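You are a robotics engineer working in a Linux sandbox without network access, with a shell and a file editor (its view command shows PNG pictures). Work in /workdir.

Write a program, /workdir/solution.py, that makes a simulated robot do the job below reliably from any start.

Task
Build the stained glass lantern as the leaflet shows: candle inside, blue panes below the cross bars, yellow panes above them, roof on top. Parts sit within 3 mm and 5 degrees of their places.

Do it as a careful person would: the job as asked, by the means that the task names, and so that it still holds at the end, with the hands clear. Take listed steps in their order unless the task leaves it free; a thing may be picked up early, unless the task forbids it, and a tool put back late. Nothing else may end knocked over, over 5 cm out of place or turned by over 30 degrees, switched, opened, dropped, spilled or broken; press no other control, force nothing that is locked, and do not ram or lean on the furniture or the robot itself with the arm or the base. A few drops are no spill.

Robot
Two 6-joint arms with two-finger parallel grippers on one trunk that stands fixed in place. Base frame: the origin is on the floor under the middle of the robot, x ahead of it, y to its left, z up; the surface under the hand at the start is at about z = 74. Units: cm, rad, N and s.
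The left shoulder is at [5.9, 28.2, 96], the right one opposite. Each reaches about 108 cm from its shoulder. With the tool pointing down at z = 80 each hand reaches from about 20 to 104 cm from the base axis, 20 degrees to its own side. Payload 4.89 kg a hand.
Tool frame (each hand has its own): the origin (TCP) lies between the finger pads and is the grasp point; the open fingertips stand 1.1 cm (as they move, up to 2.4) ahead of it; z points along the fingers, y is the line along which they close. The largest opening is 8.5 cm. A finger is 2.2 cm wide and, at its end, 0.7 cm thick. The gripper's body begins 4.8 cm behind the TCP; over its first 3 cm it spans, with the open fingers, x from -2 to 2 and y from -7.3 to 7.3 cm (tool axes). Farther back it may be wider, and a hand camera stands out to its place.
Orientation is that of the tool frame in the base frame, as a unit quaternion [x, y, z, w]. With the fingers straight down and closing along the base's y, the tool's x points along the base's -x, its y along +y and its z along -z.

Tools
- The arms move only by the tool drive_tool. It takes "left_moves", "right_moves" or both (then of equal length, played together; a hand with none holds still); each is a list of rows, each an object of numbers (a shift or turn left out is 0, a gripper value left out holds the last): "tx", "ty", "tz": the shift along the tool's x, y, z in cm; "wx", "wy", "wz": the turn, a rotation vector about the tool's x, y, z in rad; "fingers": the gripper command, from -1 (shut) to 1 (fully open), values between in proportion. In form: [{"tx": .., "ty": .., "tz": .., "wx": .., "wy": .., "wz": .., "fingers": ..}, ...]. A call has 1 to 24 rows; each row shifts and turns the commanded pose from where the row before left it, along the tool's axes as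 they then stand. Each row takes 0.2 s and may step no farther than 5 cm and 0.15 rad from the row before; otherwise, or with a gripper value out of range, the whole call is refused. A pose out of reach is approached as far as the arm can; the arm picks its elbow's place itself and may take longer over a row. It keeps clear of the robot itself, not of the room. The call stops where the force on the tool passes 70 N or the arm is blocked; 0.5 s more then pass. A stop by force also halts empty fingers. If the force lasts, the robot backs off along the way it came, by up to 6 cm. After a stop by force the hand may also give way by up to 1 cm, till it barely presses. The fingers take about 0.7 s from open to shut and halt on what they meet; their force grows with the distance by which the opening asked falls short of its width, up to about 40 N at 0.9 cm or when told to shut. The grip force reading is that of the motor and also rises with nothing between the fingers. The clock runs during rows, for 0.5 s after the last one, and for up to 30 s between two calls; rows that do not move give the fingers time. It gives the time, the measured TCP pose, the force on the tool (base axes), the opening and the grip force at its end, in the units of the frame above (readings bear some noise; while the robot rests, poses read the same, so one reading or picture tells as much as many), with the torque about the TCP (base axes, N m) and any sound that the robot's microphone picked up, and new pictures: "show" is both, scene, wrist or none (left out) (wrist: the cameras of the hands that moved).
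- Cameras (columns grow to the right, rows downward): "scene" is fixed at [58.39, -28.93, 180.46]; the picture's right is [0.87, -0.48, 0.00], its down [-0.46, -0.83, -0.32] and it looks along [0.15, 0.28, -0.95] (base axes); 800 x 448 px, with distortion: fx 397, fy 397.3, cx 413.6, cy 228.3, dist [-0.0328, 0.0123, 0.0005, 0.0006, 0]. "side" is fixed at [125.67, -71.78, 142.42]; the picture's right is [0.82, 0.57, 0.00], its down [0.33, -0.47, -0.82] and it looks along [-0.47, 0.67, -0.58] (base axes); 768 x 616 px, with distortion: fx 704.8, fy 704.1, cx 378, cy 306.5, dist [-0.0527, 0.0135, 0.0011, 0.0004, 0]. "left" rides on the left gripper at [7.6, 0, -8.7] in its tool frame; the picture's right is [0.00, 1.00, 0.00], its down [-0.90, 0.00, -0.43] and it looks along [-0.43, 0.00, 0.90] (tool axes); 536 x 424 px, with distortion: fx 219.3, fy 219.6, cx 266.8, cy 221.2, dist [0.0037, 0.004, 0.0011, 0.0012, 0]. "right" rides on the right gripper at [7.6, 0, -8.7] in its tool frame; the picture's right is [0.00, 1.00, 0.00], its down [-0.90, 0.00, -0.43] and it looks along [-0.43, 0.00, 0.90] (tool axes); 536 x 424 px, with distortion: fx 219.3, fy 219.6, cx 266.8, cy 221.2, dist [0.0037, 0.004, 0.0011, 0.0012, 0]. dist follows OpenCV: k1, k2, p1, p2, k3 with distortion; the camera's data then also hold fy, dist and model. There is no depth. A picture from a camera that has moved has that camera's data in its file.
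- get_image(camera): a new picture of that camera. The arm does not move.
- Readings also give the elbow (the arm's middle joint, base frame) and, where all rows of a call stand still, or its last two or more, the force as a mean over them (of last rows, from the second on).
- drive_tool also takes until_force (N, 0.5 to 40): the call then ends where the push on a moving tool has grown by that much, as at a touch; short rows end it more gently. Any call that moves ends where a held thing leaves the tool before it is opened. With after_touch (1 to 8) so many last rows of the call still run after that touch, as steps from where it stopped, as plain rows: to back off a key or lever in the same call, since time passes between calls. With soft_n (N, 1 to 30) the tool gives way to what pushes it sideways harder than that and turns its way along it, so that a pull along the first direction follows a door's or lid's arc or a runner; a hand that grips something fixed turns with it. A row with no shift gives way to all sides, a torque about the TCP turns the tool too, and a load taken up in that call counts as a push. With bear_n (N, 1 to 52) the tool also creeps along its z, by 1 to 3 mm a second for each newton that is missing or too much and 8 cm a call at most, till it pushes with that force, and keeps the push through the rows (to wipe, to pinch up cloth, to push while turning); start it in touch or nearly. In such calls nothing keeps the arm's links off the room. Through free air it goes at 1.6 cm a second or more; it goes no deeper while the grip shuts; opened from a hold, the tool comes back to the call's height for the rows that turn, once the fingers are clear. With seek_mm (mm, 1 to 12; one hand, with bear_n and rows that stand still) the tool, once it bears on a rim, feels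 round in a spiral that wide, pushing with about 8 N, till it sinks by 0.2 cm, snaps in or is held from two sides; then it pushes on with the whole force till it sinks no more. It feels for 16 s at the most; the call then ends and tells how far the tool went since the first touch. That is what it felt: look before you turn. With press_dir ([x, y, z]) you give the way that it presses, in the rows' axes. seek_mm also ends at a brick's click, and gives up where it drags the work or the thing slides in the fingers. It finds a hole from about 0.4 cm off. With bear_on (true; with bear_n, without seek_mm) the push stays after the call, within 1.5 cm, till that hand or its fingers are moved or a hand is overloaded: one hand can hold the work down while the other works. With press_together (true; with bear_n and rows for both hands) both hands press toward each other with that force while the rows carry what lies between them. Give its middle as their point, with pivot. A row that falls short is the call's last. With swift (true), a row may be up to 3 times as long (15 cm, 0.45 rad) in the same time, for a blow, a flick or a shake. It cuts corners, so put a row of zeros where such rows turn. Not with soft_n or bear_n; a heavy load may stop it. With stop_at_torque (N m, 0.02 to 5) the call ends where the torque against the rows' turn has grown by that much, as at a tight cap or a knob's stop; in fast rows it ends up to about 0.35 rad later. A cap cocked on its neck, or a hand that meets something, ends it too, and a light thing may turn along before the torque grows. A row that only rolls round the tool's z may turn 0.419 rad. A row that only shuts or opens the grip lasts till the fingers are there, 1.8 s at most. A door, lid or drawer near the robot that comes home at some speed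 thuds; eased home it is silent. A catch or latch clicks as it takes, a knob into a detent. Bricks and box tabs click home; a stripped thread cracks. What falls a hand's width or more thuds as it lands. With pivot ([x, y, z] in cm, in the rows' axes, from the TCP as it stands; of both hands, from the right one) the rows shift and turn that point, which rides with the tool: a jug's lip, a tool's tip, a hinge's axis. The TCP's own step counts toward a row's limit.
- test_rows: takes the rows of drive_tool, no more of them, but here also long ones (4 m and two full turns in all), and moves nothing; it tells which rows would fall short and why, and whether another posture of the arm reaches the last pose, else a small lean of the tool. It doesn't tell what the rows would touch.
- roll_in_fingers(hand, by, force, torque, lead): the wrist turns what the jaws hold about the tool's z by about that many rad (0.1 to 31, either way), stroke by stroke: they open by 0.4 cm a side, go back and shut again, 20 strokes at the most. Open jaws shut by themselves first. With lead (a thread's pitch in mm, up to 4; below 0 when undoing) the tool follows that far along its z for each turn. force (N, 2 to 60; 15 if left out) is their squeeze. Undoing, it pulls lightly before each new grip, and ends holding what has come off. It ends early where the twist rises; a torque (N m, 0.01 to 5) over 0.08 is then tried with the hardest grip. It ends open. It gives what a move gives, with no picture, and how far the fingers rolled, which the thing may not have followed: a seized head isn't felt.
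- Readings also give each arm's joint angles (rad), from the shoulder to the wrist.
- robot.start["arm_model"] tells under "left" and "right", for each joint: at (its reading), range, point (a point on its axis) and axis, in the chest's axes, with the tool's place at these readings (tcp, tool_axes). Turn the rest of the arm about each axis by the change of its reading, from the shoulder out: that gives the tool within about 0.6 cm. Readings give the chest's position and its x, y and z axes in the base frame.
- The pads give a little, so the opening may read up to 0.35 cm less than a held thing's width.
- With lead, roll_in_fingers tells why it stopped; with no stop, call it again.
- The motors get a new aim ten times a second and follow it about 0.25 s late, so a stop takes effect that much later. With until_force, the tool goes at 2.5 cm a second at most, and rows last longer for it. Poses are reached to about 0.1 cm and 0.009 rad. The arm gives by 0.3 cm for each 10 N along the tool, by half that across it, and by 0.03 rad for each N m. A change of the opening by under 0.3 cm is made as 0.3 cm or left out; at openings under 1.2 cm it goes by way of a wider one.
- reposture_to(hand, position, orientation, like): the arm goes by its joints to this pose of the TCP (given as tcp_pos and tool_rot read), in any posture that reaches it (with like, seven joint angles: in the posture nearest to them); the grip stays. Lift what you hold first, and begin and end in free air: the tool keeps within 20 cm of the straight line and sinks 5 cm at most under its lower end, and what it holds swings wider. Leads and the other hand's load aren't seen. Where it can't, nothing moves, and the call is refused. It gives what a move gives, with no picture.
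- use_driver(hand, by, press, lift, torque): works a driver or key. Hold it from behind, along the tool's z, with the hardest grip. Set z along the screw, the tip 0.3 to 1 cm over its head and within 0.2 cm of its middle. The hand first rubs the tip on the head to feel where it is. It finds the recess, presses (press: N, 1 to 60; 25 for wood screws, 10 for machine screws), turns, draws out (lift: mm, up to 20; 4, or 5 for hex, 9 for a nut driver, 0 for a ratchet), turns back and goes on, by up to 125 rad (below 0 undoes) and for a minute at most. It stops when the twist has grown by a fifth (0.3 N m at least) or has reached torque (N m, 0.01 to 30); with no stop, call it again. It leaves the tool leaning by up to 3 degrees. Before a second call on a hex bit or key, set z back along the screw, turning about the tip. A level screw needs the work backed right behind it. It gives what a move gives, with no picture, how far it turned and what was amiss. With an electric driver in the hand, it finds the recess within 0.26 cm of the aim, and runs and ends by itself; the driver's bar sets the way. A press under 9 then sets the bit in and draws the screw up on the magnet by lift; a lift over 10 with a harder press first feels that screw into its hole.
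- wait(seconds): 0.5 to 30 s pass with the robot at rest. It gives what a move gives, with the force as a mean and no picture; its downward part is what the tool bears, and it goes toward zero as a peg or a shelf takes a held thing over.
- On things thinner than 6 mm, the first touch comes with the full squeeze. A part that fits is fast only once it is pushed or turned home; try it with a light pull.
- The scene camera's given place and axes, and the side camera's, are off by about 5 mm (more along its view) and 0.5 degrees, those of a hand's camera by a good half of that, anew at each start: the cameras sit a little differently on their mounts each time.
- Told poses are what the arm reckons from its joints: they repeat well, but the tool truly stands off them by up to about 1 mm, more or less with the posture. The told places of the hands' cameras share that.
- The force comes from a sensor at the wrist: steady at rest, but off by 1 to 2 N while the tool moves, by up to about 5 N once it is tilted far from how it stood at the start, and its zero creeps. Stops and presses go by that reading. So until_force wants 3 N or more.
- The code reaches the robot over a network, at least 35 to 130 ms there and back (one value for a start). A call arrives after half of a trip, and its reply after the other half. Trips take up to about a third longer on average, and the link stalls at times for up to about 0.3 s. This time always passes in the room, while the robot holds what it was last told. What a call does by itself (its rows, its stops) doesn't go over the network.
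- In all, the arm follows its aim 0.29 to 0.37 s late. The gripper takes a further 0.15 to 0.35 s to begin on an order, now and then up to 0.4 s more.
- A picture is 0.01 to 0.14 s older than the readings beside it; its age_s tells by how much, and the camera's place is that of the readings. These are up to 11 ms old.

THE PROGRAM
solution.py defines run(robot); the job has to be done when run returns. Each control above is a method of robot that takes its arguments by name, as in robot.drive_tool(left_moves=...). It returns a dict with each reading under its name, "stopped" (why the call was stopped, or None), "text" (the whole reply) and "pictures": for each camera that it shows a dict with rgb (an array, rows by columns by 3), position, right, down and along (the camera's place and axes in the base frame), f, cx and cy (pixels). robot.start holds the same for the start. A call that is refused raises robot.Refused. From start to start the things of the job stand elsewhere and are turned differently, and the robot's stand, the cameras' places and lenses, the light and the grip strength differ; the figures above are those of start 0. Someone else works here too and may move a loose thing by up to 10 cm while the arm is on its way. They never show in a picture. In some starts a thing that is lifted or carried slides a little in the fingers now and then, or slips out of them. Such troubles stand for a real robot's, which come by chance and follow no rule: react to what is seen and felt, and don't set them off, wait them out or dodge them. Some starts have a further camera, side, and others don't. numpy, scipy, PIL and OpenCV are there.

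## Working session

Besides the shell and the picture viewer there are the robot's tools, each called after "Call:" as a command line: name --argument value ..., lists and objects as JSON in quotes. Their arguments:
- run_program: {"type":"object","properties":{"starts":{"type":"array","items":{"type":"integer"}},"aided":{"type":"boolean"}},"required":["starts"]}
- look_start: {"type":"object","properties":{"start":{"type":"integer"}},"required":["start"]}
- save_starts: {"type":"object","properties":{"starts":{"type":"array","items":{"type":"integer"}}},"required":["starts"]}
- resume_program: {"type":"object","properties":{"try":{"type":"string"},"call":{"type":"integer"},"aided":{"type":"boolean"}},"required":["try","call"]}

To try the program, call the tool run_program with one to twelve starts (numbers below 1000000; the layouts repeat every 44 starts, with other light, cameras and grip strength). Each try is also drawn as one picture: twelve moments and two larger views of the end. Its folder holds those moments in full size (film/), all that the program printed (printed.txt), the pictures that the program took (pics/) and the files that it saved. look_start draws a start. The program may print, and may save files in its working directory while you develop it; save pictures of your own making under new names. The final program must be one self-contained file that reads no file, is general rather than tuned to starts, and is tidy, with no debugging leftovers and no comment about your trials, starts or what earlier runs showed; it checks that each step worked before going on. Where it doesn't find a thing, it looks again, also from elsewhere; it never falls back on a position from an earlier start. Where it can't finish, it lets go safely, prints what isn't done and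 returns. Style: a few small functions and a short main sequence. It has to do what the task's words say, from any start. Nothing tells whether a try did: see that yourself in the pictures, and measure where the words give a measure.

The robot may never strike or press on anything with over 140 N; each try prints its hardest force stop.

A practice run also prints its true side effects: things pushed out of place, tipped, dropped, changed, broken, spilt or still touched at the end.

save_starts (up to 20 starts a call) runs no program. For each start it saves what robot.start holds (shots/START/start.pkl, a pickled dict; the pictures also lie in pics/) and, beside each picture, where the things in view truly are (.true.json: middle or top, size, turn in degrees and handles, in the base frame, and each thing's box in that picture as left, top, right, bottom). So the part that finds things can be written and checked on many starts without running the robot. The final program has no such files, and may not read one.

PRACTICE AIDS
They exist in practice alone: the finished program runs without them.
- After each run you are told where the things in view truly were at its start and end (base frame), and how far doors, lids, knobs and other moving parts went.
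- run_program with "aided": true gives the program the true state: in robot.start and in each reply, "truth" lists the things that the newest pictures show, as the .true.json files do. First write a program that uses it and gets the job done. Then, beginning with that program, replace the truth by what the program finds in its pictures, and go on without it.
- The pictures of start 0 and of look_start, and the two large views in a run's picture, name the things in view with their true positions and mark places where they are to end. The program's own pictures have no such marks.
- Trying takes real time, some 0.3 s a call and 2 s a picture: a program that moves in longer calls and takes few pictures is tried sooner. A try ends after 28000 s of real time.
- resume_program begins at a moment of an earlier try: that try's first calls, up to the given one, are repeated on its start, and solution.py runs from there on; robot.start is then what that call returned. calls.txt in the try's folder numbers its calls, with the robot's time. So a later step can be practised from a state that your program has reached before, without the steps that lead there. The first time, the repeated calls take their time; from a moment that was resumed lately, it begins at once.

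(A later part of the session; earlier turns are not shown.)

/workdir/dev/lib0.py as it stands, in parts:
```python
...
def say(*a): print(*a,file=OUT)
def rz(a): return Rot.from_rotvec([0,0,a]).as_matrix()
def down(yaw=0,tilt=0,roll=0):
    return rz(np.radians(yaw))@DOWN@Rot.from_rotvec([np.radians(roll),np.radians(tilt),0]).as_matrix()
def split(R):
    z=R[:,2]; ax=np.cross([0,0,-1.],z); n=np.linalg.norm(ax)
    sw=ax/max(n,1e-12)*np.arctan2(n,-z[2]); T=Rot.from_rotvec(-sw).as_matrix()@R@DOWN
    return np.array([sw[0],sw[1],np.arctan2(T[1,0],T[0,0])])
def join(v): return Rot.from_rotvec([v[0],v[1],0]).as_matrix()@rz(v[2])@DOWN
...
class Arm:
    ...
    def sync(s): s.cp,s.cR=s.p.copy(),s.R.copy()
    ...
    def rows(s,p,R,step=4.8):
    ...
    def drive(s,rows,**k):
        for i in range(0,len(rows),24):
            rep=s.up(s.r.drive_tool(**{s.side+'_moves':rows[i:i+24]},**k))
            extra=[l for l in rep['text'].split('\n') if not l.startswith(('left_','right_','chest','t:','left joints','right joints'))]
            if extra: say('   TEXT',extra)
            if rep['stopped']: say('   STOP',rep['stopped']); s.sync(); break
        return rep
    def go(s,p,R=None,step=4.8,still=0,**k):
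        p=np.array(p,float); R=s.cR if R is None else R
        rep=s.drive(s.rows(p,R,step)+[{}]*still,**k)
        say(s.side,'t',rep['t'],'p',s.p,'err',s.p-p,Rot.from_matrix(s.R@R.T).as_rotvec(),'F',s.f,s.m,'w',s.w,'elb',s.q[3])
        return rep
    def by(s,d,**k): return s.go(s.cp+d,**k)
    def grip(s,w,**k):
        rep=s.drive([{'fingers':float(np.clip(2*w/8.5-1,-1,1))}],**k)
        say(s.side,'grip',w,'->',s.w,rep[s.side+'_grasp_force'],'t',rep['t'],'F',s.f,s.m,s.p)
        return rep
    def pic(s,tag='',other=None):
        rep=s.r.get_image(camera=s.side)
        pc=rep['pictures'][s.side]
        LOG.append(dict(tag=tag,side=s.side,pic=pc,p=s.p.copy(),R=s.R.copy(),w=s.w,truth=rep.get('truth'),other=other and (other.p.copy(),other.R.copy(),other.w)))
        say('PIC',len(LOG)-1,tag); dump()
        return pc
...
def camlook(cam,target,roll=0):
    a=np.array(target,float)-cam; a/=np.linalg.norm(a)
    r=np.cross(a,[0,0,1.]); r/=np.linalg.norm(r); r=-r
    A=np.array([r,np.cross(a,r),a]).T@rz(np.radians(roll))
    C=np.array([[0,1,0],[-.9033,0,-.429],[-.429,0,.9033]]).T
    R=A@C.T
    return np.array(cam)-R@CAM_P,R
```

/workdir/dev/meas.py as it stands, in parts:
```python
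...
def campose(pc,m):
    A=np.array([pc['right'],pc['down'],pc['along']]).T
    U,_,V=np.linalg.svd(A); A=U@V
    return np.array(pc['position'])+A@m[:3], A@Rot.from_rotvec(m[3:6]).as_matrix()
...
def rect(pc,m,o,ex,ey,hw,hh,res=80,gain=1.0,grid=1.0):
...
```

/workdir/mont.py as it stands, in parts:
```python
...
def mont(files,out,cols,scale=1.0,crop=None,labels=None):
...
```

```bash
cd /workdir; cut -c1-190 runs/005_start0/out.txt | sed 's/  */ /g' | sed -n '2,200p' | grep -v "^PIC" | head -70; cd dev; cat > sh.py <<'E'
import sys,pickle,glob; sys.path.append('..'); from mont import mont
L=pickle.load(open(glob.glob(f'../runs/{sys.argv[1]}*/log.pkl')[0],'rb'))
idx=[int(a) for a in sys.argv[4:]] or range(len(L))
mont([L[i]['pic']['rgb'] for i in idx],'/tmp/a.png',int(sys.argv[2]),float(sys.argv[3]),labels=[f"{i} {L[i]['tag']}" for i in idx])
E
python3 sh.py 005 4 0.9 0 1 2 3 4 5 6 7 13 14 15 16 17 18 19 20
```

```text
right t 6.1 p [ 70.75 -24.21 91.96] err [ 0.02 0.02 -0.04] [ 0.003 -0. 0. ] F [-0.2 0.5 0.5] [-0.07 -0.03 0. ] w 8.53 elb 1.518
right t 9.2 p [ 70.75 -24.23 91.96] err [ 0.02 0. -0.04] [ 0.004 0.002 -0.002] F [-0.1 0.3 0.1] [-0.04 -0.01 0.01] w 8.53 elb 1.517
right grip 5.6 -> 5.59 0.1 t 10.6 F [-0.1 -0.2 -0.1] [ 0.04 -0.02 0. ] [ 70.76 -24.24 91.96]
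right t 11.8 p [ 70.74 -24.2 78.12] err [0.01 0.03 0.02] [ 0.004 0.002 -0.002] F [ 0.2 0.3 -0.1] [-0.05 0.03 0. ] w 5.64 elb 1.627
right grip 0 -> 4.0 39.0 t 13.9 F [-0.2 -0.1 0.1] [0.02 0. 0. ] [ 70.72 -24.22 78.07]
right t 15.1 p [ 70.73 -24.24 92.12] err [ 0. -0.01 0.02] [ 0.004 0.004 -0.002] F [-0.2 0. -1.3] [ 0. -0.03 0. ] w 4.0 elb 1.515
right t 16.6 p [ 75.05 -9.97 103.06] err [0.05 0.03 0.06] [ 0.002 0.004 -0.002] F [-0.2 -0.1 -1.1] [ 0.02 -0.03 0.01] w 4.0 elb 0.979
right t 18.3 p [ 76.07 -11. 103.13] err [0.07 0. 0.13] [-0.001 -0.003 -0.001] F [0.6 0.1 0. ] [-0.05 0.07 0.01] w 4.0 elb 0.775
right t 20.0 p [ 78.06 -14.02 103.04] err [ 0.06 -0.02 0.04] [0.004 0. 0.002] F [-0.3 0.2 -0.6] [-0.02 -0.04 0. ] w 4.0 elb 0.927
right t 21.7 p [ 88.31 -12.39 81.62] err [0.03 0.016 0.12 ] [ 0.004 -0.002 0.002] F [-0.2 0.7 -0.2] [-0.08 -0.02 0. ] w 4.0 elb 0.682
 TEXT ["stopped in row 1 (right hand): the force on the tool changed by as much as was asked; the commanded pose now lies on the row's line, as far along as the tool got"]
 STOP stopped in row 1 (right hand): the force on the tool changed by as much as was asked; the commanded pose now lies on the row's line, as far along as the tool got
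right t 23.3 p [ 88.29 -12.39 80.05] err [0.01 0.016 0.55 ] [0.004 0. 0.002] F [0. 0.2 0.2] [-0.03 -0.05 0.02] w 4.0 elb 0.696
right t 24.6 p [ 88.29 -12.39 80.05] err [0. 0. 0.] [0. 0. 0.] F [-0.1 -0.1 0.5] [ 0.01 -0.01 0.02] w 4.0 elb 0.696
right grip 5.5 -> 5.51 0.0 t 25.8 F [-0.3 0. 0.3] [-0.01 -0.03 0.02] [ 88.29 -12.39 80.05]
right t 26.9 p [ 88.35 -12.38 88.03] err [ 0.06 0.01 -0.02] [0. 0. 0.] F [ 0.2 0. -0.5] [-0.01 0.03 0. ] w 5.51 elb 0.593
right t 30.0 p [ 75.03 -27.91 98.06] err [0.03 0.09 0.06] [-0.002 0.002 -0.003] F [ 0.7 -0.1 0.2] [0.01 0.11 0.02] w 5.51 elb 1.36
right grip 5.0 -> 4.99 0.0 t 31.2 F [ 0.3 -0.2 0.3] [0.02 0.06 0.01] [ 75.03 -27.91 98.09]
right t 32.7 p [ 72.04 -37.46 91.59] err [-0.04 0.041 0.077] [ 0.002 0. -0.003] F [ 0.1 -0.1 -0.1] [0.04 0.04 0.01] w 4.99 elb 1.56
 TEXT ["stopped in row 5 (right hand): the force on the tool changed by as much as was asked; the commanded pose now lies on the row's line, as far along as the tool got"]
 STOP stopped in row 5 (right hand): the force on the tool changed by as much as was asked; the commanded pose now lies on the row's line, as far along as the tool got
right t 36.3 p [ 72.06 -35.73 85.19] err [-0.02 -1.335 5.268] [-0.004 0.003 -0.001] F [ 0.2 -0.6 2. ] [0.04 0.02 0. ] w 4.99 elb 1.623
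right grip 0 -> 0.99 35.4 t 38.0 F [-0.2 -0.6 0.2] [ 0.08 0.01 -0.01] [ 72.05 -35.75 85.19]
right t 38.8 p [ 72.07 -35.77 89.2 ] err [ 0.01 -0.04 0.01] [0.001 0.001 0. ] F [ 0.1 -0.3 -0.7] [ 0.06 0.03 -0.01] w 0.99 elb 1.587
right t 40.0 p [ 72.02 -32.73 103.2 ] err [-0.04 0. 0.01] [0. 0. 0.] F [ 0.4 -0.9 -0.9] [0.17 0.06 0. ] w 0.99 elb 1.384
right t 42.5 p [ 75.03 -10.15 104.09] err [ 0.03 -0.15 0.09] [0. 0. 0.] F [ 0.3 -0.5 -0.2] [ 0.08 0.06 -0.01] w 0.99 elb 1.098
right t 45.1 p [ 76.01 -10.96 104.11] err [0.01 0.04 0.11] [-0.003 -0.002 -0.002] F [ 1.2 0. -0.1] [-0.01 0.15 0.06] w 0.99 elb 0.888
right t 46.8 p [ 77.98 -13.94 104.08] err [-0.02 0.06 0.08] [ 0. -0.002 -0.005] F [ 0. -0.3 -0.9] [ 0.08 0.02 -0.02] w 0.99 elb 1.026
right t 49.1 p [ 88.35 -13.03 92.08] err [ 0.07 -0.029 0.158] [ 0. -0.003 -0.002] F [ 0.1 -0.6 -0.4] [0.09 0.03 0. ] w 0.99 elb 0.698
right t 50.2 p [ 88.42 -12.92 87.65] err [0.14 0.081 2.328] [-0.016 -0.012 -0.006] F [-2.7 3.1 36.7] [-0.63 0.26 -0.09] w 0.96 elb 0.761
 TEXT ["stopped in row 1 (right hand): the force on the tool changed by as much as was asked; the commanded pose now lies on the row's line, as far along as the tool got"]
 STOP stopped in row 1 (right hand): the force on the tool changed by as much as was asked; the commanded pose now lies on the row's line, as far along as the tool got
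right t 51.2 p [ 88.49 -13.04 87.63] err [ 0.21 -0.039 6.708] [-0.018 -0.006 -0.008] F [ 0.1 -0.7 5.3] [-0.18 0.13 0.01] w 0.99 elb 0.754
right t 52.5 p [ 88.44 -13.14 87.7 ] err [-0.05 -0.1 0.07] [0.013 0. 0.01 ] F [ 0.9 -0.9 4.8] [-0.22 -0.01 0.02] w 0.99 elb 0.761
right grip 5.0 -> 4.97 0.0 t 55.7 F [ 0. -0.1 0.1] [0.03 0.03 0. ] [ 88.44 -13.13 87.57]
right t 56.9 p [ 88.34 -13.21 97.34] err [-0.15 -0.17 -0.29] [0.016 0.003 0.009] F [ 0.1 -0.6 -0.6] [0.11 0.04 0. ] w 4.97 elb 0.581
right t 60.0 p [ 79.97 -30.18 97.53] err [-0.03 -0.18 -0.47] [0.02 0.006 0.009] F [ 0. 0.1 -0.6] [-0.01 0.01 0. ] w 4.97 elb 1.14
right grip 3.2 -> 3.17 0.2 t 61.5 F [ 0. 0.1 -0.2] [-0.02 0.01 -0.01] [ 79.96 -30.17 97.55]
right t 62.9 p [ 72.01 -38.89 95.37] err [ 0.01 -0.19 -0.63] [0.02 0.006 0.009] F [0.2 0.1 0. ] [-0.02 0.04 0.01] w 3.17 elb 1.503
right t 67.0 p [ 72.03 -38.73 86.82] err [ 0.03 -0.03 -0.68] [0.02 0.008 0.009] F [-0.3 0. 0.6] [ 0.01 -0.04 0.01] w 3.17 elb 1.6
right grip 0 -> 0.0 32.6 t 68.4 F [-0.2 0.1 0.4] [-0.01 -0.02 0. ] [ 72.03 -38.73 86.82]
right t 69.2 p [ 71.99 -38.87 90.86] err [-0.01 -0.17 -0.64] [0.02 0.008 0.009] F [ 0.4 0.3 -0.4] [-0.04 0.08 0. ] w 0.0 elb 1.562
right t 70.7 p [ 72.03 -39.15 105.82] err [ 0.03 -0.45 -0.68] [0.02 0.008 0.009] F [-0.1 0.2 -0.1] [-0.03 -0.01 0. ] w 0.0 elb 1.318
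right t 73.6 p [ 74.95 -10.65 110.92] err [-0.05 -0.65 -0.08] [0.02 0.006 0.009] F [0.2 0.3 0.2] [-0.03 0.03 0. ] w 0.0 elb 0.789
right t 76.2 p [ 75.87 -11.5 110.88] err [-0.13 -0.5 -0.12] [0.018 0. 0.005] F [1.2 0.2 0.6] [-0.07 0.15 0.04] w 0.0 elb 0.534
right t 77.9 p [ 77.9 -14.45 110.84] err [-0.1 -0.45 -0.16] [0.022 0.006 0.007] F [0.1 0. 0.2] [-0.02 0.02 -0.01] w 0.0 elb 0.721
right t 79.3 p [84.68 -8.55 99.82] err [-0.12 -0.239 -0.18 ] [0.018 0.005 0.005] F [-0.2 0. -0.3] [ 0. -0.03 -0.01] w 0.0 elb 0.468
right t 80.5 p [84.6 -8.35 90.68] err [-0.2 -0.039 -0.12 ] [0.018 0.003 0.007] F [-0.2 0.3 -0.4] [-0.04 -0.03 0. ] w 0.0 elb 0.702
right t 83.1 p [84.54 -8.26 85.84] err [-0.26 0.051 -0.16 ] [0.018 0.003 0.007] F [-0.1 0.2 0.1] [-0.03 -0.01 0.01] w 0.0 elb 0.773
right t 84.4 p [84.54 -8.25 85.86] err [-0.26 0.061 -0.14 ] [0.018 0.003 0.007] F [-0.4 0. 0. ] [ 0. -0.05 0. ] w 0.0 elb 0.773
right grip 3.2 -> 3.2 0.1 t 85.9 F [-0.3 0.4 0.2] [-0.05 -0.04 0. ] [84.54 -8.25 85.85]
right t 86.9 p [84.6 -8.4 93.88] err [-0.2 -0.089 -0.12 ] [0.018 0.003 0.007] F [-0.1 0. -0.2] [ 0. -0.01 0. ] w 3.2 elb 0.642
right t 89.5 p [ 81.45 -27.57 94.53] err [-0.05 -0.07 -0.47] [0.022 0.004 0. ] F [ 0.1 0.3 -0.3] [-0.04 0.03 0. ] w 3.2 elb 1.108
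right grip 8.5 -> 8.53 0.0 t 92.0 F [ 0. 0.3 -0.5] [-0.04 0.01 -0.01] [ 81.44 -27.58 94.52]
right t 95.1 p [ 81.48 -27.61 91.49] err [-0.02 -0.11 -0.51] [0.02 0. 0.007] F [-0.2 0.1 0.1] [-0.01 -0.02 0. ] w 8.53 elb 1.155
```

View /tmp/a.png

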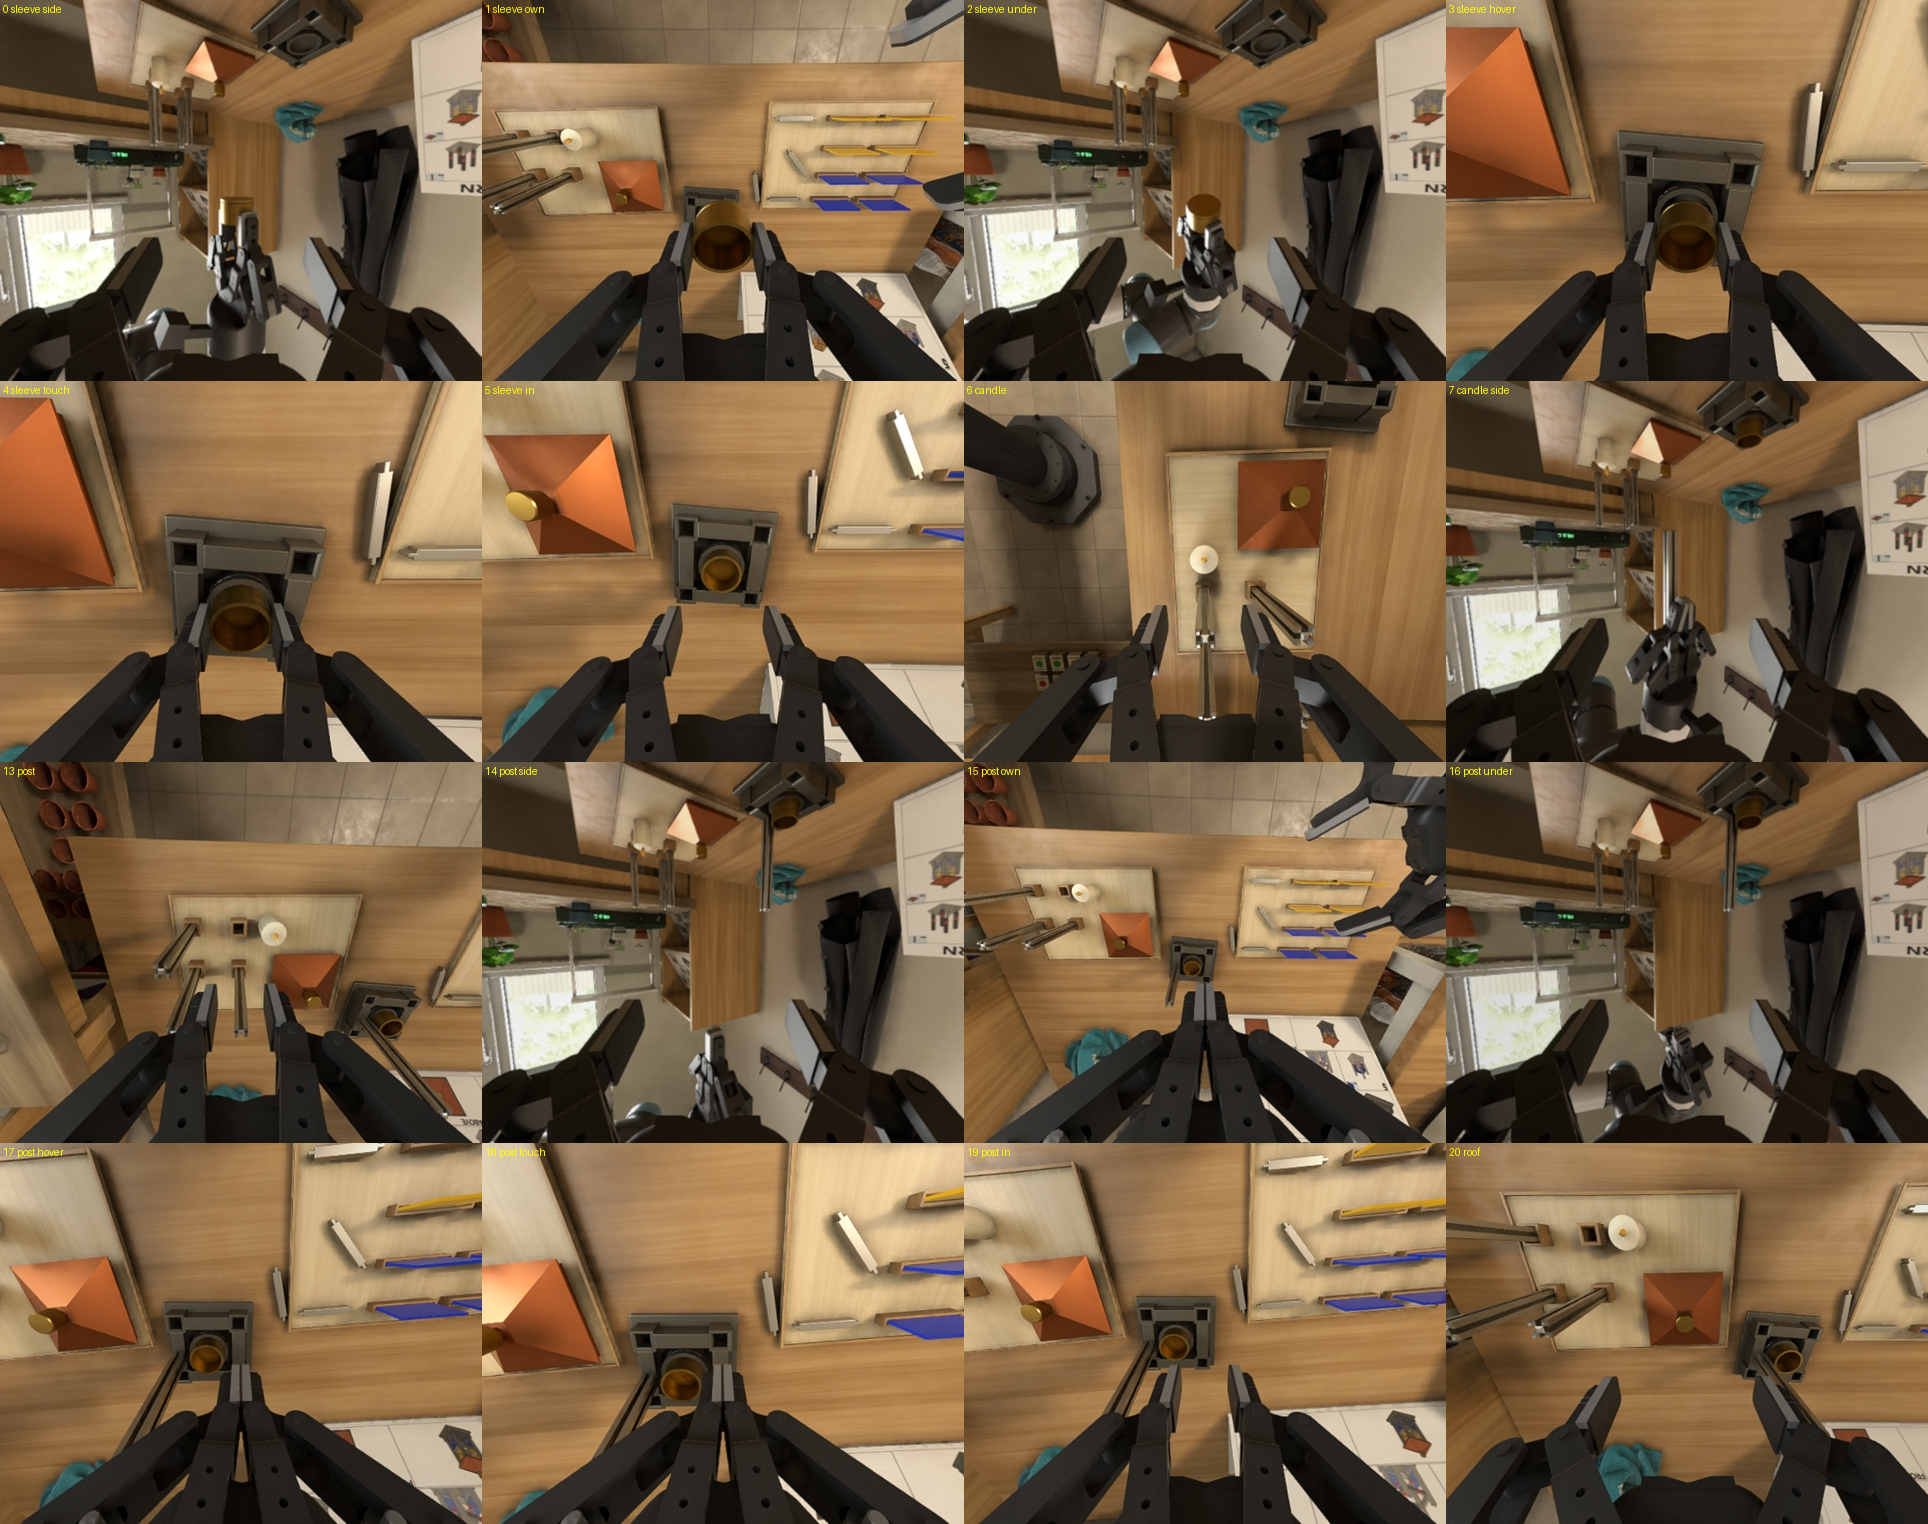

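```bash
cd /workdir/dev && python3 - <<'E'
s=open('lib0.py').read()
s=s.replace("""            if rep['stopped']: say('   STOP',rep['stopped']); s.sync(); break
""","""            if rep['stopped']: break
""")
s=s.replace("""        rep=s.drive(s.rows(p,R,step)+[{}]*still,**k)
        say(s.side,'t',rep['t'],'p',s.p,'err',s.p-p,Rot.from_matrix(s.R@R.T).as_rotvec(),'F',s.f,s.m,'w',s.w,'elb',s.q[3])
""","""        p0,a,b=s.cp.copy(),split(s.cR),split(R)
        rep=s.drive(s.rows(p,R,step)+[{}]*still,**k)
        if rep['stopped']:
            u=(s.p-p0)@(p-p0)/max(1e-9,(p-p0)@(p-p0)); s.cp=p0+u*(p-p0); s.cR=join(a+u*(b-a))
        if rep['stopped'] or 'until_force' in k or np.abs(s.p-p).max()>.25 or still: say(s.side[0],'t',rep['t'],'p',s.p,'err',(s.p-s.cp).round(2),Rot.from_matrix(s.R@s.cR.T).as_rotvec(),'F',s.f,s.m,'w',s.w,'STOP' if rep['stopped'] else '')
""")
s=s.replace("if extra: say","if extra and 'changed by as much' not in extra[0]: say").replace("'t',rep['t'],'F',s.f,s.m,s.p)","'F',s.f)")
open('lib0.py','w').write(s)
E
cat > e4.py <<'E'
def run(robot):
    L,R=Arm(robot,'left'),Arm(robot,'right')
    L.go(*camlook(np.array([63,8,97.]),[75,-10,98]))
    def show(tag,z):
        Rc=R.cR.copy(); v=split(Rc); 
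        R.go([75,-10,z],Rc); L.pic(tag+' side',R)
        R.go([78,-14,z],join(v+[.6,.4,0])); L.pic(tag+' under',R)
        R.go([78,-14,z],Rc)
    foot=np.array([88.28,-12.406]); fy=-4.64
    # roof first, only to look under it
    R.go([82,-26.5,92],down(0)); R.pic('roof'); R.go([82,-26.5,92],down(-90)); R.pic('roof'); R.grip(5)
    R.go([81.6,-27.5,82.2],until_force=5); R.grip(0); R.by([0,0,5]); R.pic('roof own'); R.by([0,0,12]);R.go([78,-14,103],down(0)); show('roof',103)
    R.go([81.6,-27.5,95],down(-90)); R.go([81.6,-27.5,83.5]); R.go([81.6,-27.5,81.5],until_force=4); R.grip(5.6); R.by([0,0,10])
    # pull the foot closer by the ring
    R.go([*foot,90],down(fy)); R.grip(0); R.go([*foot,80.5]); R.go([*foot,78],until_force=4); R.by([0,0,6]); R.grip(8.5)
    R.go([*foot,90]); R.pic('foot')
    R.go([70.73,-24.23,92],down(0)); R.grip(5.6)
    R.go([70.73,-24.23,78.1]); R.grip(0); R.by([0,0,14])
    R.go([*foot,81.5]); R.go([*foot,79.5],until_force=4)
    R.grip(5.5); R.by([0,0,8])
    # candle
    Rc=down(-90,-12)
    g=np.array([72.08,-33.8,77.7])
    R.go([75,-24,98],Rc); R.grip(5.0); R.go(g-Rc[:,2]*(2.3+12),Rc); R.pic('candle')
    R.go(g-Rc[:,2]*(2.3+3),Rc); R.go(g-Rc[:,2]*2.3,Rc,until_force=5); R.grip(0); R.by([0,0,4]); R.by([0,3,14]); show('candle',102)
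    h=np.array([*foot,77.7])-Rc[:,2]*2.3
    R.go(h+[0,0,12]); R.go(h+[0,0,5.4]); R.pic('candle hover')
    R.go(h+[0,0,1],until_force=4); R.pic('candle touch')
    R.grip(5.0); R.by([0,0,10]); R.pic('candle in')
    # posts
    posts=np.array([[72.0,-38.7],[79.0,-38.56],[72.13,-45.5],[79.13,-45.36]])
    for i,(pp,sk) in enumerate(zip(posts,[[3.8,3.8],[-3.8,3.8],[3.8,-3.8],[-3.8,-3.8]])):
        R.go([80,-28,98],down(1)); R.grip(3.2); R.go([*pp,96]); R.pic('post')
        R.go([*pp,87.5]); R.grip(0); R.by([0,0,4]); R.by([0,0,15])
        if i==0: show('post',107)
        s=foot+(rz(np.radians(fy))@[*sk,0])[:2]
        R.go([*(s*.5+pp*.5),106],down(fy)); R.go([*s,95],down(fy)); R.go([*s,90.8],still=1); R.pic('post hover')
        R.go([*s,86],until_force=4); R.pic('post touch')
        R.grip(3.2); R.by([0,0,8]); R.pic('post in')
E
cat lib0.py e4.py > ../solution.py; python3 -c "
import sys,pickle; sys.path.append('..'); from mont import mont
L=pickle.load(open('../runs/005_start0/log.pkl','rb'))
mont([L[i]['pic']['rgb'][::-1,::-1][120:260,220:330].copy() for i in (0,2,7,9)],'/tmp/a.png',4,4)"
```

```text
(no output)
```

Call:
run_program --starts '[0]'

```text
start 0: the program ran to its end; ended at 171 s after 134 calls; force stops 0; side effects: none; picture: runs/006_start0/film.png
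truly, at the start (base frame, cm): lantern foot middle [88.4, -12.3, 75.6], turned 85.0 degrees; candle sleeve middle [70.8, -24.1, 76.0], turned -89.0 degrees; battery candle middle [72.1, -33.9, 77.8], turned 177.0 degrees; corner post middle [79.1, -38.4, 82.1], turned -89.0 degrees; lantern pane middle [84.8, 21.7, 77.3], turned -90.0 degrees; lantern pane middle [74.4, 21.7, 77.3], turned -90.0 degrees; cross bar middle [84.8, 3.1, 75.1], turned -90.0 degrees; corner post middle [79.2, -45.2, 82.1], turned -89.0 degrees; lantern pane middle [84.8, 12.5, 77.3], turned -90.0 degrees; lantern pane middle [74.4, 12.5, 77.3], turned -90.0 degrees; cross bar middle [77.3, 4.7, 75.1], turned 41.0 degrees; corner post middle [72.1, -38.6, 82.1], turned -89.0 degrees; lantern pane middle [79.6, 21.7, 77.3], turned -90.0 degrees; lantern pane middle [69.2, 21.7, 77.3], turned -90.0 degrees; cross bar middle [82.4, -2.7, 74.5], turned 9.0 degrees; corner post middle [72.2, -45.4, 82.1], turned -89.0 degrees
truly, at the end (base frame, cm): lantern foot middle [88.4, -12.3, 75.6], turned 85.0 degrees; candle sleeve middle [88.3, -12.4, 78.0], turned -89.0 degrees; battery candle middle [88.3, -12.5, 80.2], turned 177.0 degrees; corner post middle [79.1, -38.4, 82.1], turned -89.0 degrees; lantern pane middle [84.8, 21.7, 77.3], turned -90.0 degrees; lantern pane middle [74.4, 21.7, 77.3], turned -90.0 degrees; cross bar middle [84.8, 3.1, 75.1], turned -90.0 degrees; corner post middle [79.2, -45.2, 82.1], turned -89.0 degrees; lantern pane middle [84.8, 12.5, 77.3], turned -90.0 degrees; lantern pane middle [74.4, 12.5, 77.3], turned -90.0 degrees; cross bar middle [77.3, 4.7, 75.1], turned 41.0 degrees; corner post middle [99.8, -13.4, 76.3], turned -99.0 degrees; lantern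 pane middle [79.6, 21.7, 77.3], turned -90.0 degrees; lantern pane middle [69.2, 21.7, 77.3], turned -90.0 degrees; cross bar middle [82.4, -2.7, 74.5], turned 9.0 degrees; corner post middle [72.2, -45.4, 82.1], turned -89.0 degrees
```

View /tmp/a.png

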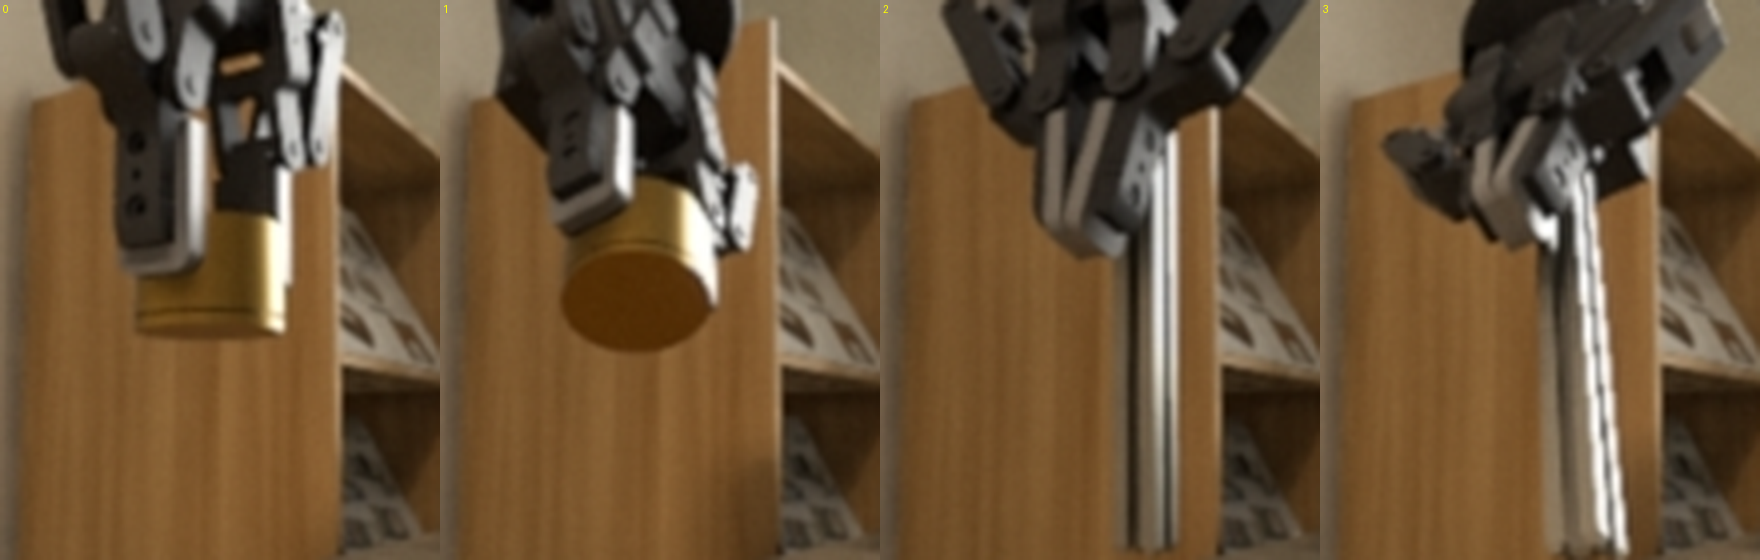

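```bash
cd /workdir; cut -c1-230 runs/006_start0/out.txt | sed 's/  */ /g' | head -75; cd dev; python3 sh.py 006 4 0.85 2 3 4 7 8 9 10 13 14 15 16 17
```

```text
PIC 0 roof
PIC 1 roof
right grip 5 -> 5.04 0.1 F [-0.1 0. 0.1]
r t 13.7 p [ 81.56 -27.51 82.11] err [-0.04 -0.01 -0.09] [-0. 0.003 0.003] F [0. 0.2 0.4] [-0.02 0. 0.01] w 5.04 
right grip 0 -> 2.08 39.4 F [0.2 0.3 0.5]
PIC 2 roof own
PIC 3 roof side
PIC 4 roof under
r t 31.4 p [ 81.64 -27.47 82.17] err [0.04 0.03 0. ] [-0.001 0.001 0.006] F [ 0.2 0.1 -1.5] [-0.03 0.03 0.01] w 2.08 STOP
right grip 5.6 -> 5.64 0.0 F [0.1 0. 0.6]
right grip 0 -> 0.0 32.1 F [ 0.2 -0.1 0. ]
r t 41.6 p [ 88.31 -12.39 78.96] err [0.03 0.02 0. ] [0. 0.006 0.001] F [-0.3 0.7 1.1] [-0.11 -0.01 -0.01] w 0.0 STOP
right grip 8.5 -> 8.53 0.0 F [-0.1 0.2 0. ]
PIC 5 foot
right grip 5.6 -> 5.64 0.1 F [-0.2 0.1 -0.5]
right grip 0 -> 4.0 38.8 F [ 0.2 -0.1 0.3]
r t 56.5 p [ 88.29 -12.44 80.11] err [ 0.01 -0.03 0. ] [ 0. 0. -0.002] F [-0.1 0. 0.9] [-0.02 0. 0. ] w 4.0 STOP
right grip 5.5 -> 5.51 0.1 F [0. 0.1 0.6]
right grip 5.0 -> 4.99 0.0 F [0.2 0.5 0.3]
PIC 6 candle
r t 67.2 p [ 72.12 -33.32 79.88] err [ 0.04 0. -0.07] [-0. -0. -0.001] F [0.1 0.5 0.3] [-0.05 0.01 0.01] w 4.99 
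right grip 0 -> 3.35 39.9 F [0.2 0.2 0.7]
PIC 7 candle side
PIC 8 candle under
PIC 9 candle hover
r t 81.5 p [ 88.33 -11.9 82.29] err [0.05 0.03 0. ] [ 0.001 -0.001 0.002] F [0.2 0. 0.5] [-0.04 0. 0.01] w 3.35 STOP
PIC 10 candle touch
right grip 5.0 -> 4.99 0.0 F [0. 0.4 0.2]
PIC 11 candle in
right grip 3.2 -> 3.2 0.1 F [-0.1 0.3 -0.1]
PIC 12 post
right grip 0 -> 1.4 39.9 F [0. 0.2 0.1]
PIC 13 post side
PIC 14 post under
 TEXT ['right hand out of reach, approached as far as the arm can: row 4 (row 4: joint 3 at its end (1 is at the shoulder); short by 1.2 cm and 0.0 rad)']
r t 105.4 p [ 89.67 -12.74 97.62] err [-2.7 -3.81 2.62] [ 0.004 -0.004 -0.003] F [-0.4 -0.3 -1. ] [ 0.05 -0.05 -0.01] w 1.4 
r t 106.5 p [ 89.63 -12.75 94.32] err [-2.74 -3.82 3.52] [ 0.002 -0.01 -0.001] F [ 0.1 0. 15.1] [-0.05 0.07 0. ] w 1.4 
PIC 15 post hover
r t 107.6 p [ 89.66 -12.75 94.34] err [-2.71 -3.82 0. ] [-0. -0.012 -0.001] F [ 0.5 -0.1 2.9] [-0.03 0.04 0. ] w 1.4 STOP
PIC 16 post touch
right grip 3.2 -> 3.2 0.0 F [-0.1 0.1 0. ]
 TEXT ['right hand out of reach, approached as far as the arm can: row 2 (row 2: joint 3 at its end (1 is at the shoulder); short by 3.8 cm and 0.0 rad)']
r t 110.0 p [ 89.53 -12.8 98.46] err [-2.84 -3.87 -3.88] [ 0.006 -0.008 -0.001] F [-0.4 0.1 0.3] [-0.02 -0.03 -0.01] w 3.2 
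PIC 17 post in
r t 112.8 p [ 77.25 -31.7 93.9 ] err [-2.75 -3.7 -4.1 ] [ 0. -0.008 -0.003] F [-0.1 -0.1 -0.2] [ 0.02 -0.02 0. ] w 3.2 
right grip 3.2 -> 3.2 0.1 F [ 0.1 -0.3 -0.3]
r t 115.9 p [ 76.18 -42.4 91.84] err [-2.82 -3.84 -4.16] [ 0.002 -0.01 -0.005] F [0.1 0.9 0.3] [-0.14 0.02 -0.01] w 3.2 
PIC 18 post
r t 117.0 p [ 76.27 -42.31 83.32] err [-2.73 -3.75 -4.18] [ 0. -0.008 -0.003] F [-0.3 0.4 0.6] [-0.03 -0.04 0.01] w 3.2 
right grip 0 -> 0.0 30.4 F [-0.1 0.3 0.2]
r t 119.1 p [ 76.24 -42.33 87.3 ] err [-2.76 -3.77 -4.2 ] [ 0. -0.008 -0.003] F [-0.3 -0.1 -0.2] [ 0. -0.02 -0.01] w 0.0 
r t 120.5 p [ 76.1 -42.44 102.31] err [-2.9 -3.88 -4.19] [ 0. -0.008 -0.003] F [ 0.4 -0.3 -0.5] [0.04 0.06 0. ] w 0.0 
r t 122.0 p [ 79.03 -27.23 101.91] err [-2.87 -3.79 -4.09] [ 0.004 -0.008 0.003] F [0.3 0. 0.1] [0.01 0.05 0. ] w 0.0 
r t 124.3 p [ 82.07 -12.26 91.08] err [-2.73 -3.95 -3.92] [ 0.006 -0.01 0.003] F [-0.2 -0.1 0. ] [ 0.01 -0.02 -0.01] w 0.0 
r t 126.2 p [ 82.13 -12.08 86.87] err [-2.67 -3.77 -3.93] [ 0.006 -0.01 0.003] F [-0.5 0.4 0.2] [-0.06 -0.06 0. ] w 0.0 
PIC 19 post hover
r t 128.8 p [ 82.14 -12.05 81.98] err [-2.66 -3.74 -4.02] [ 0.004 -0.01 0.003] F [-0.6 0.4 0.2] [-0.06 -0.08 0.01] w 0.0 
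PIC 20 post touch
right grip 3.2 -> 3.2 0.0 F [-0.6 0.5 0.4]
r t 131.3 p [ 82.05 -12.13 90.04] err [-2.75 -3.82 -3.96] [ 0.006 -0.01 0.003] F [ 0. 0.1 -0.3] [-0.02 0. -0.01] w 3.2 
PIC 21 post in
r t 133.1 p [ 77.15 -31.82 94.01] err [-2.85 -3.82 -3.99] [ 0.008 -0.014 -0.001] F [-0.3 0.3 0.1] [-0.04 -0.03 -0.01] w 3.2 
right grip 3.2 -> 3.2 0.0 F [ 0.2 0.3 -0.1]
r t 136.4 p [ 69.38 -49.15 91.8 ] err [-2.75 -3.65 -4.2 ] [ 0.004 -0.01 0.001] F [-0.2 0.2 0. ] [-0.02 -0.01 0. ] w 3.2 
PIC 22 post
r t 138.3 p [ 69.41 -49.15 83.25] err [-2.72 -3.65 -4.25] [ 0.004 -0.01 0.001] F [-0.1 0.4 0.3] [-0.07 -0.01 0. ] w 3.2 
right grip 0 -> 0.0 32.2 F [-0.2 0.6 0.3]
r t 140.4 p [ 69.36 -49.27 87.25] err [-2.77 -3.77 -4.25] [ 0.004 -0.01 0.001] F [-0.2 0. -0.2] [ 0.01 -0.03 0. ] w 0.0 
r t 141.9 p [ 69.22 -49.3 102.33] err [-2.91 -3.8 -4.17] [ 0.004 -0.012 0.001] F [0. 0.2 0. ] [-0.03 0.01 0. ] w 0.0 
r t 144.2 p [ 78.98 -34.97 101.92] err [-2.97 -3.97 -4.08] [ 0.006 -0.01 0.003] F [-0.3 0.2 0. ] [ 0. -0.04 0.01] w 0.0 
r t 145.8 p [ 88.96 -20.32 91.09] err [-2.8 -3.82 -3.91] [ 0.004 -0.008 0.003] F [-0.1 -0.2 0.3] [0.05 0. 0.01] w 0.0 
r t 147.7 p [ 89.04 -20.33 86.88] err [-2.72 -3.83 -3.92] [ 0.004 -0.008 0.003] F [-0.2 0.4 -0.1] [-0.05 -0.03 0. ] w 0.0 
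PIC 23 post hover
r t 150.3 p [ 89.06 -20.24 81.99] err [-2.7 -3.74 -4.01] [ 0.004 -0.008 0.003] F [-0.2 0. 0. ] [ 0.02 -0.02 0.01] w 0.0 
PIC 24 post touch
```

View /tmp/a.png

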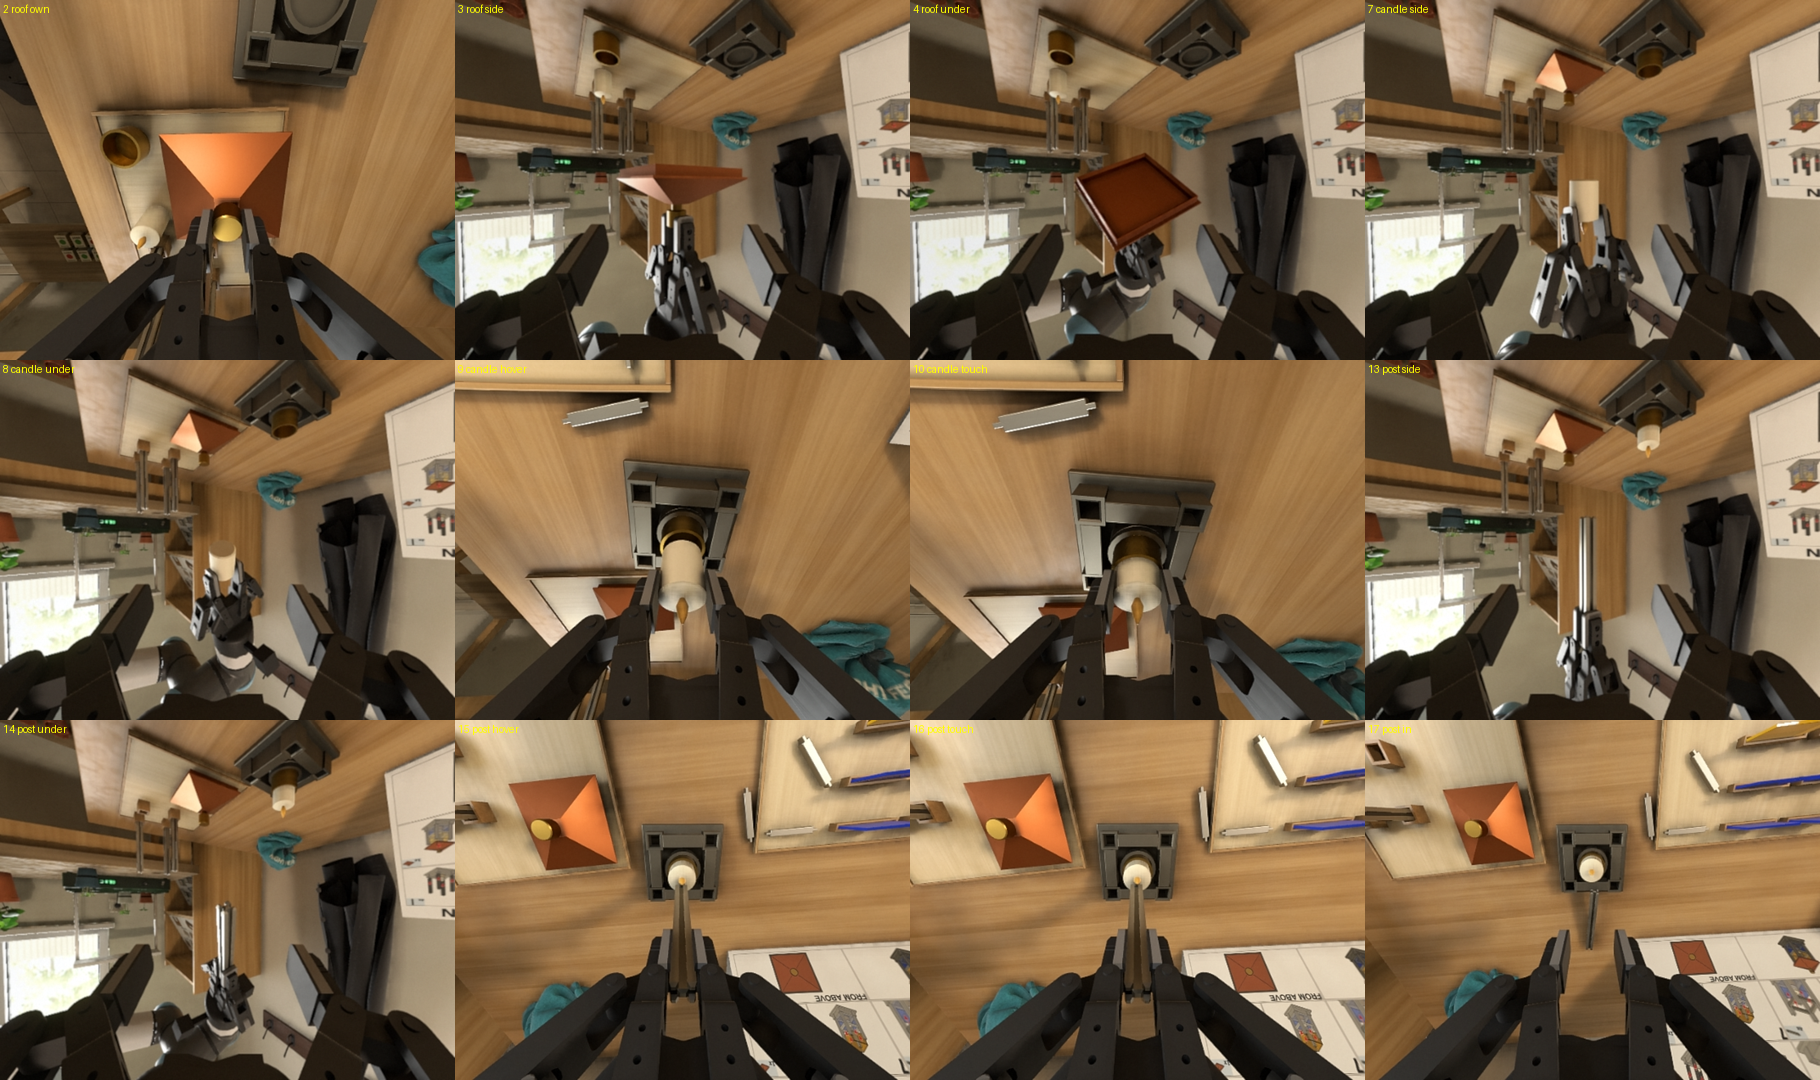

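```bash
cd /workdir/dev && cat > m4.py <<'E'
from meas import *
import sys; sys.path.append('..'); from mont import mont
L3=pickle.load(open('../runs/003_start0/log.pkl','rb')); L=pickle.load(open('../runs/006_start0/log.pkl','rb'))
m=np.load('mountR0.npy'); Z=np.zeros(6)
def side(l,dz,hw,hh,res,ex=None,g=1.2):
    p,R,w=l['other']; v=np.array(l['pic']['position'])-p; e=np.cross(v,[0,0,1]); e/=np.linalg.norm(e)
    return rect(l['pic'],Z,p+[0,0,dz],e if ex is None else ex,[0,0,1],hw,hh,res=res,gain=g,grid=1)
ims=[side(L[3],-3,8,6,40)]
p,R,w=L[4]['other']
ims+=[rect(L[4]['pic'],Z,p+R[:,2]*7.6,R[:,0],R[:,1],8,6,res=40,gain=2.5,grid=1)]
ims+=[side(L[7],-3,4,3,80)]
st=pickle.load(open('../shots/0/start.pkl','rb'))
ims+=[rect(L3[13]['pic'],Z,[77,12,74.9],[0,1,0],[1,0,0],16,12,res=20,grid=2)]
ims+=[rect(L3[7]['pic'],m,[77,-34,74.75],[0,1,0],[1,0,0],16,12,res=20,grid=2)]
ims+=[rect(st['pictures']['side'],Z,[84.8+.5,12.5,77],[0,1,0],[0,0,1],5.33,4,res=60,grid=1)]
mont(ims,'/tmp/a.png',3)
def ray(pc,uv):
    c,A=campose(pc,Z); K=np.array([[pc['f'],0,pc['cx']],[0,pc['fy'],pc['cy']],[0,0,1]])
    x=cv2.undistortPoints(np.array([[uv]],float),K,np.array(pc['dist']))[0,0]; d=A@[*x,1]; return c,d/np.linalg.norm(d)
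def tri(rs):
    A=sum(np.eye(3)-np.outer(d,d) for c,d in rs); b=sum((np.eye(3)-np.outer(d,d))@c for c,d in rs); return np.linalg.solve(A,b)
P=st['pictures']
print('side table corner',tri([ray(P['scene'],(380,85)),ray(P['side'],(550,183))]))
print('leaflet near corner',tri([ray(P['scene'],(519,199)),ray(P['side'],(552,439))]))
print('table corner',tri([ray(P['left'],(337,129)),ray(P['side'],(433,223))]))
E
python3 m4.py
```

```text
side table corner [85.38817152 39.17364943 88.58276097]
leaflet near corner [106.76914485  -4.7869006   74.25463093]
table corner [61.59646765 38.8282045  73.16019552]
```

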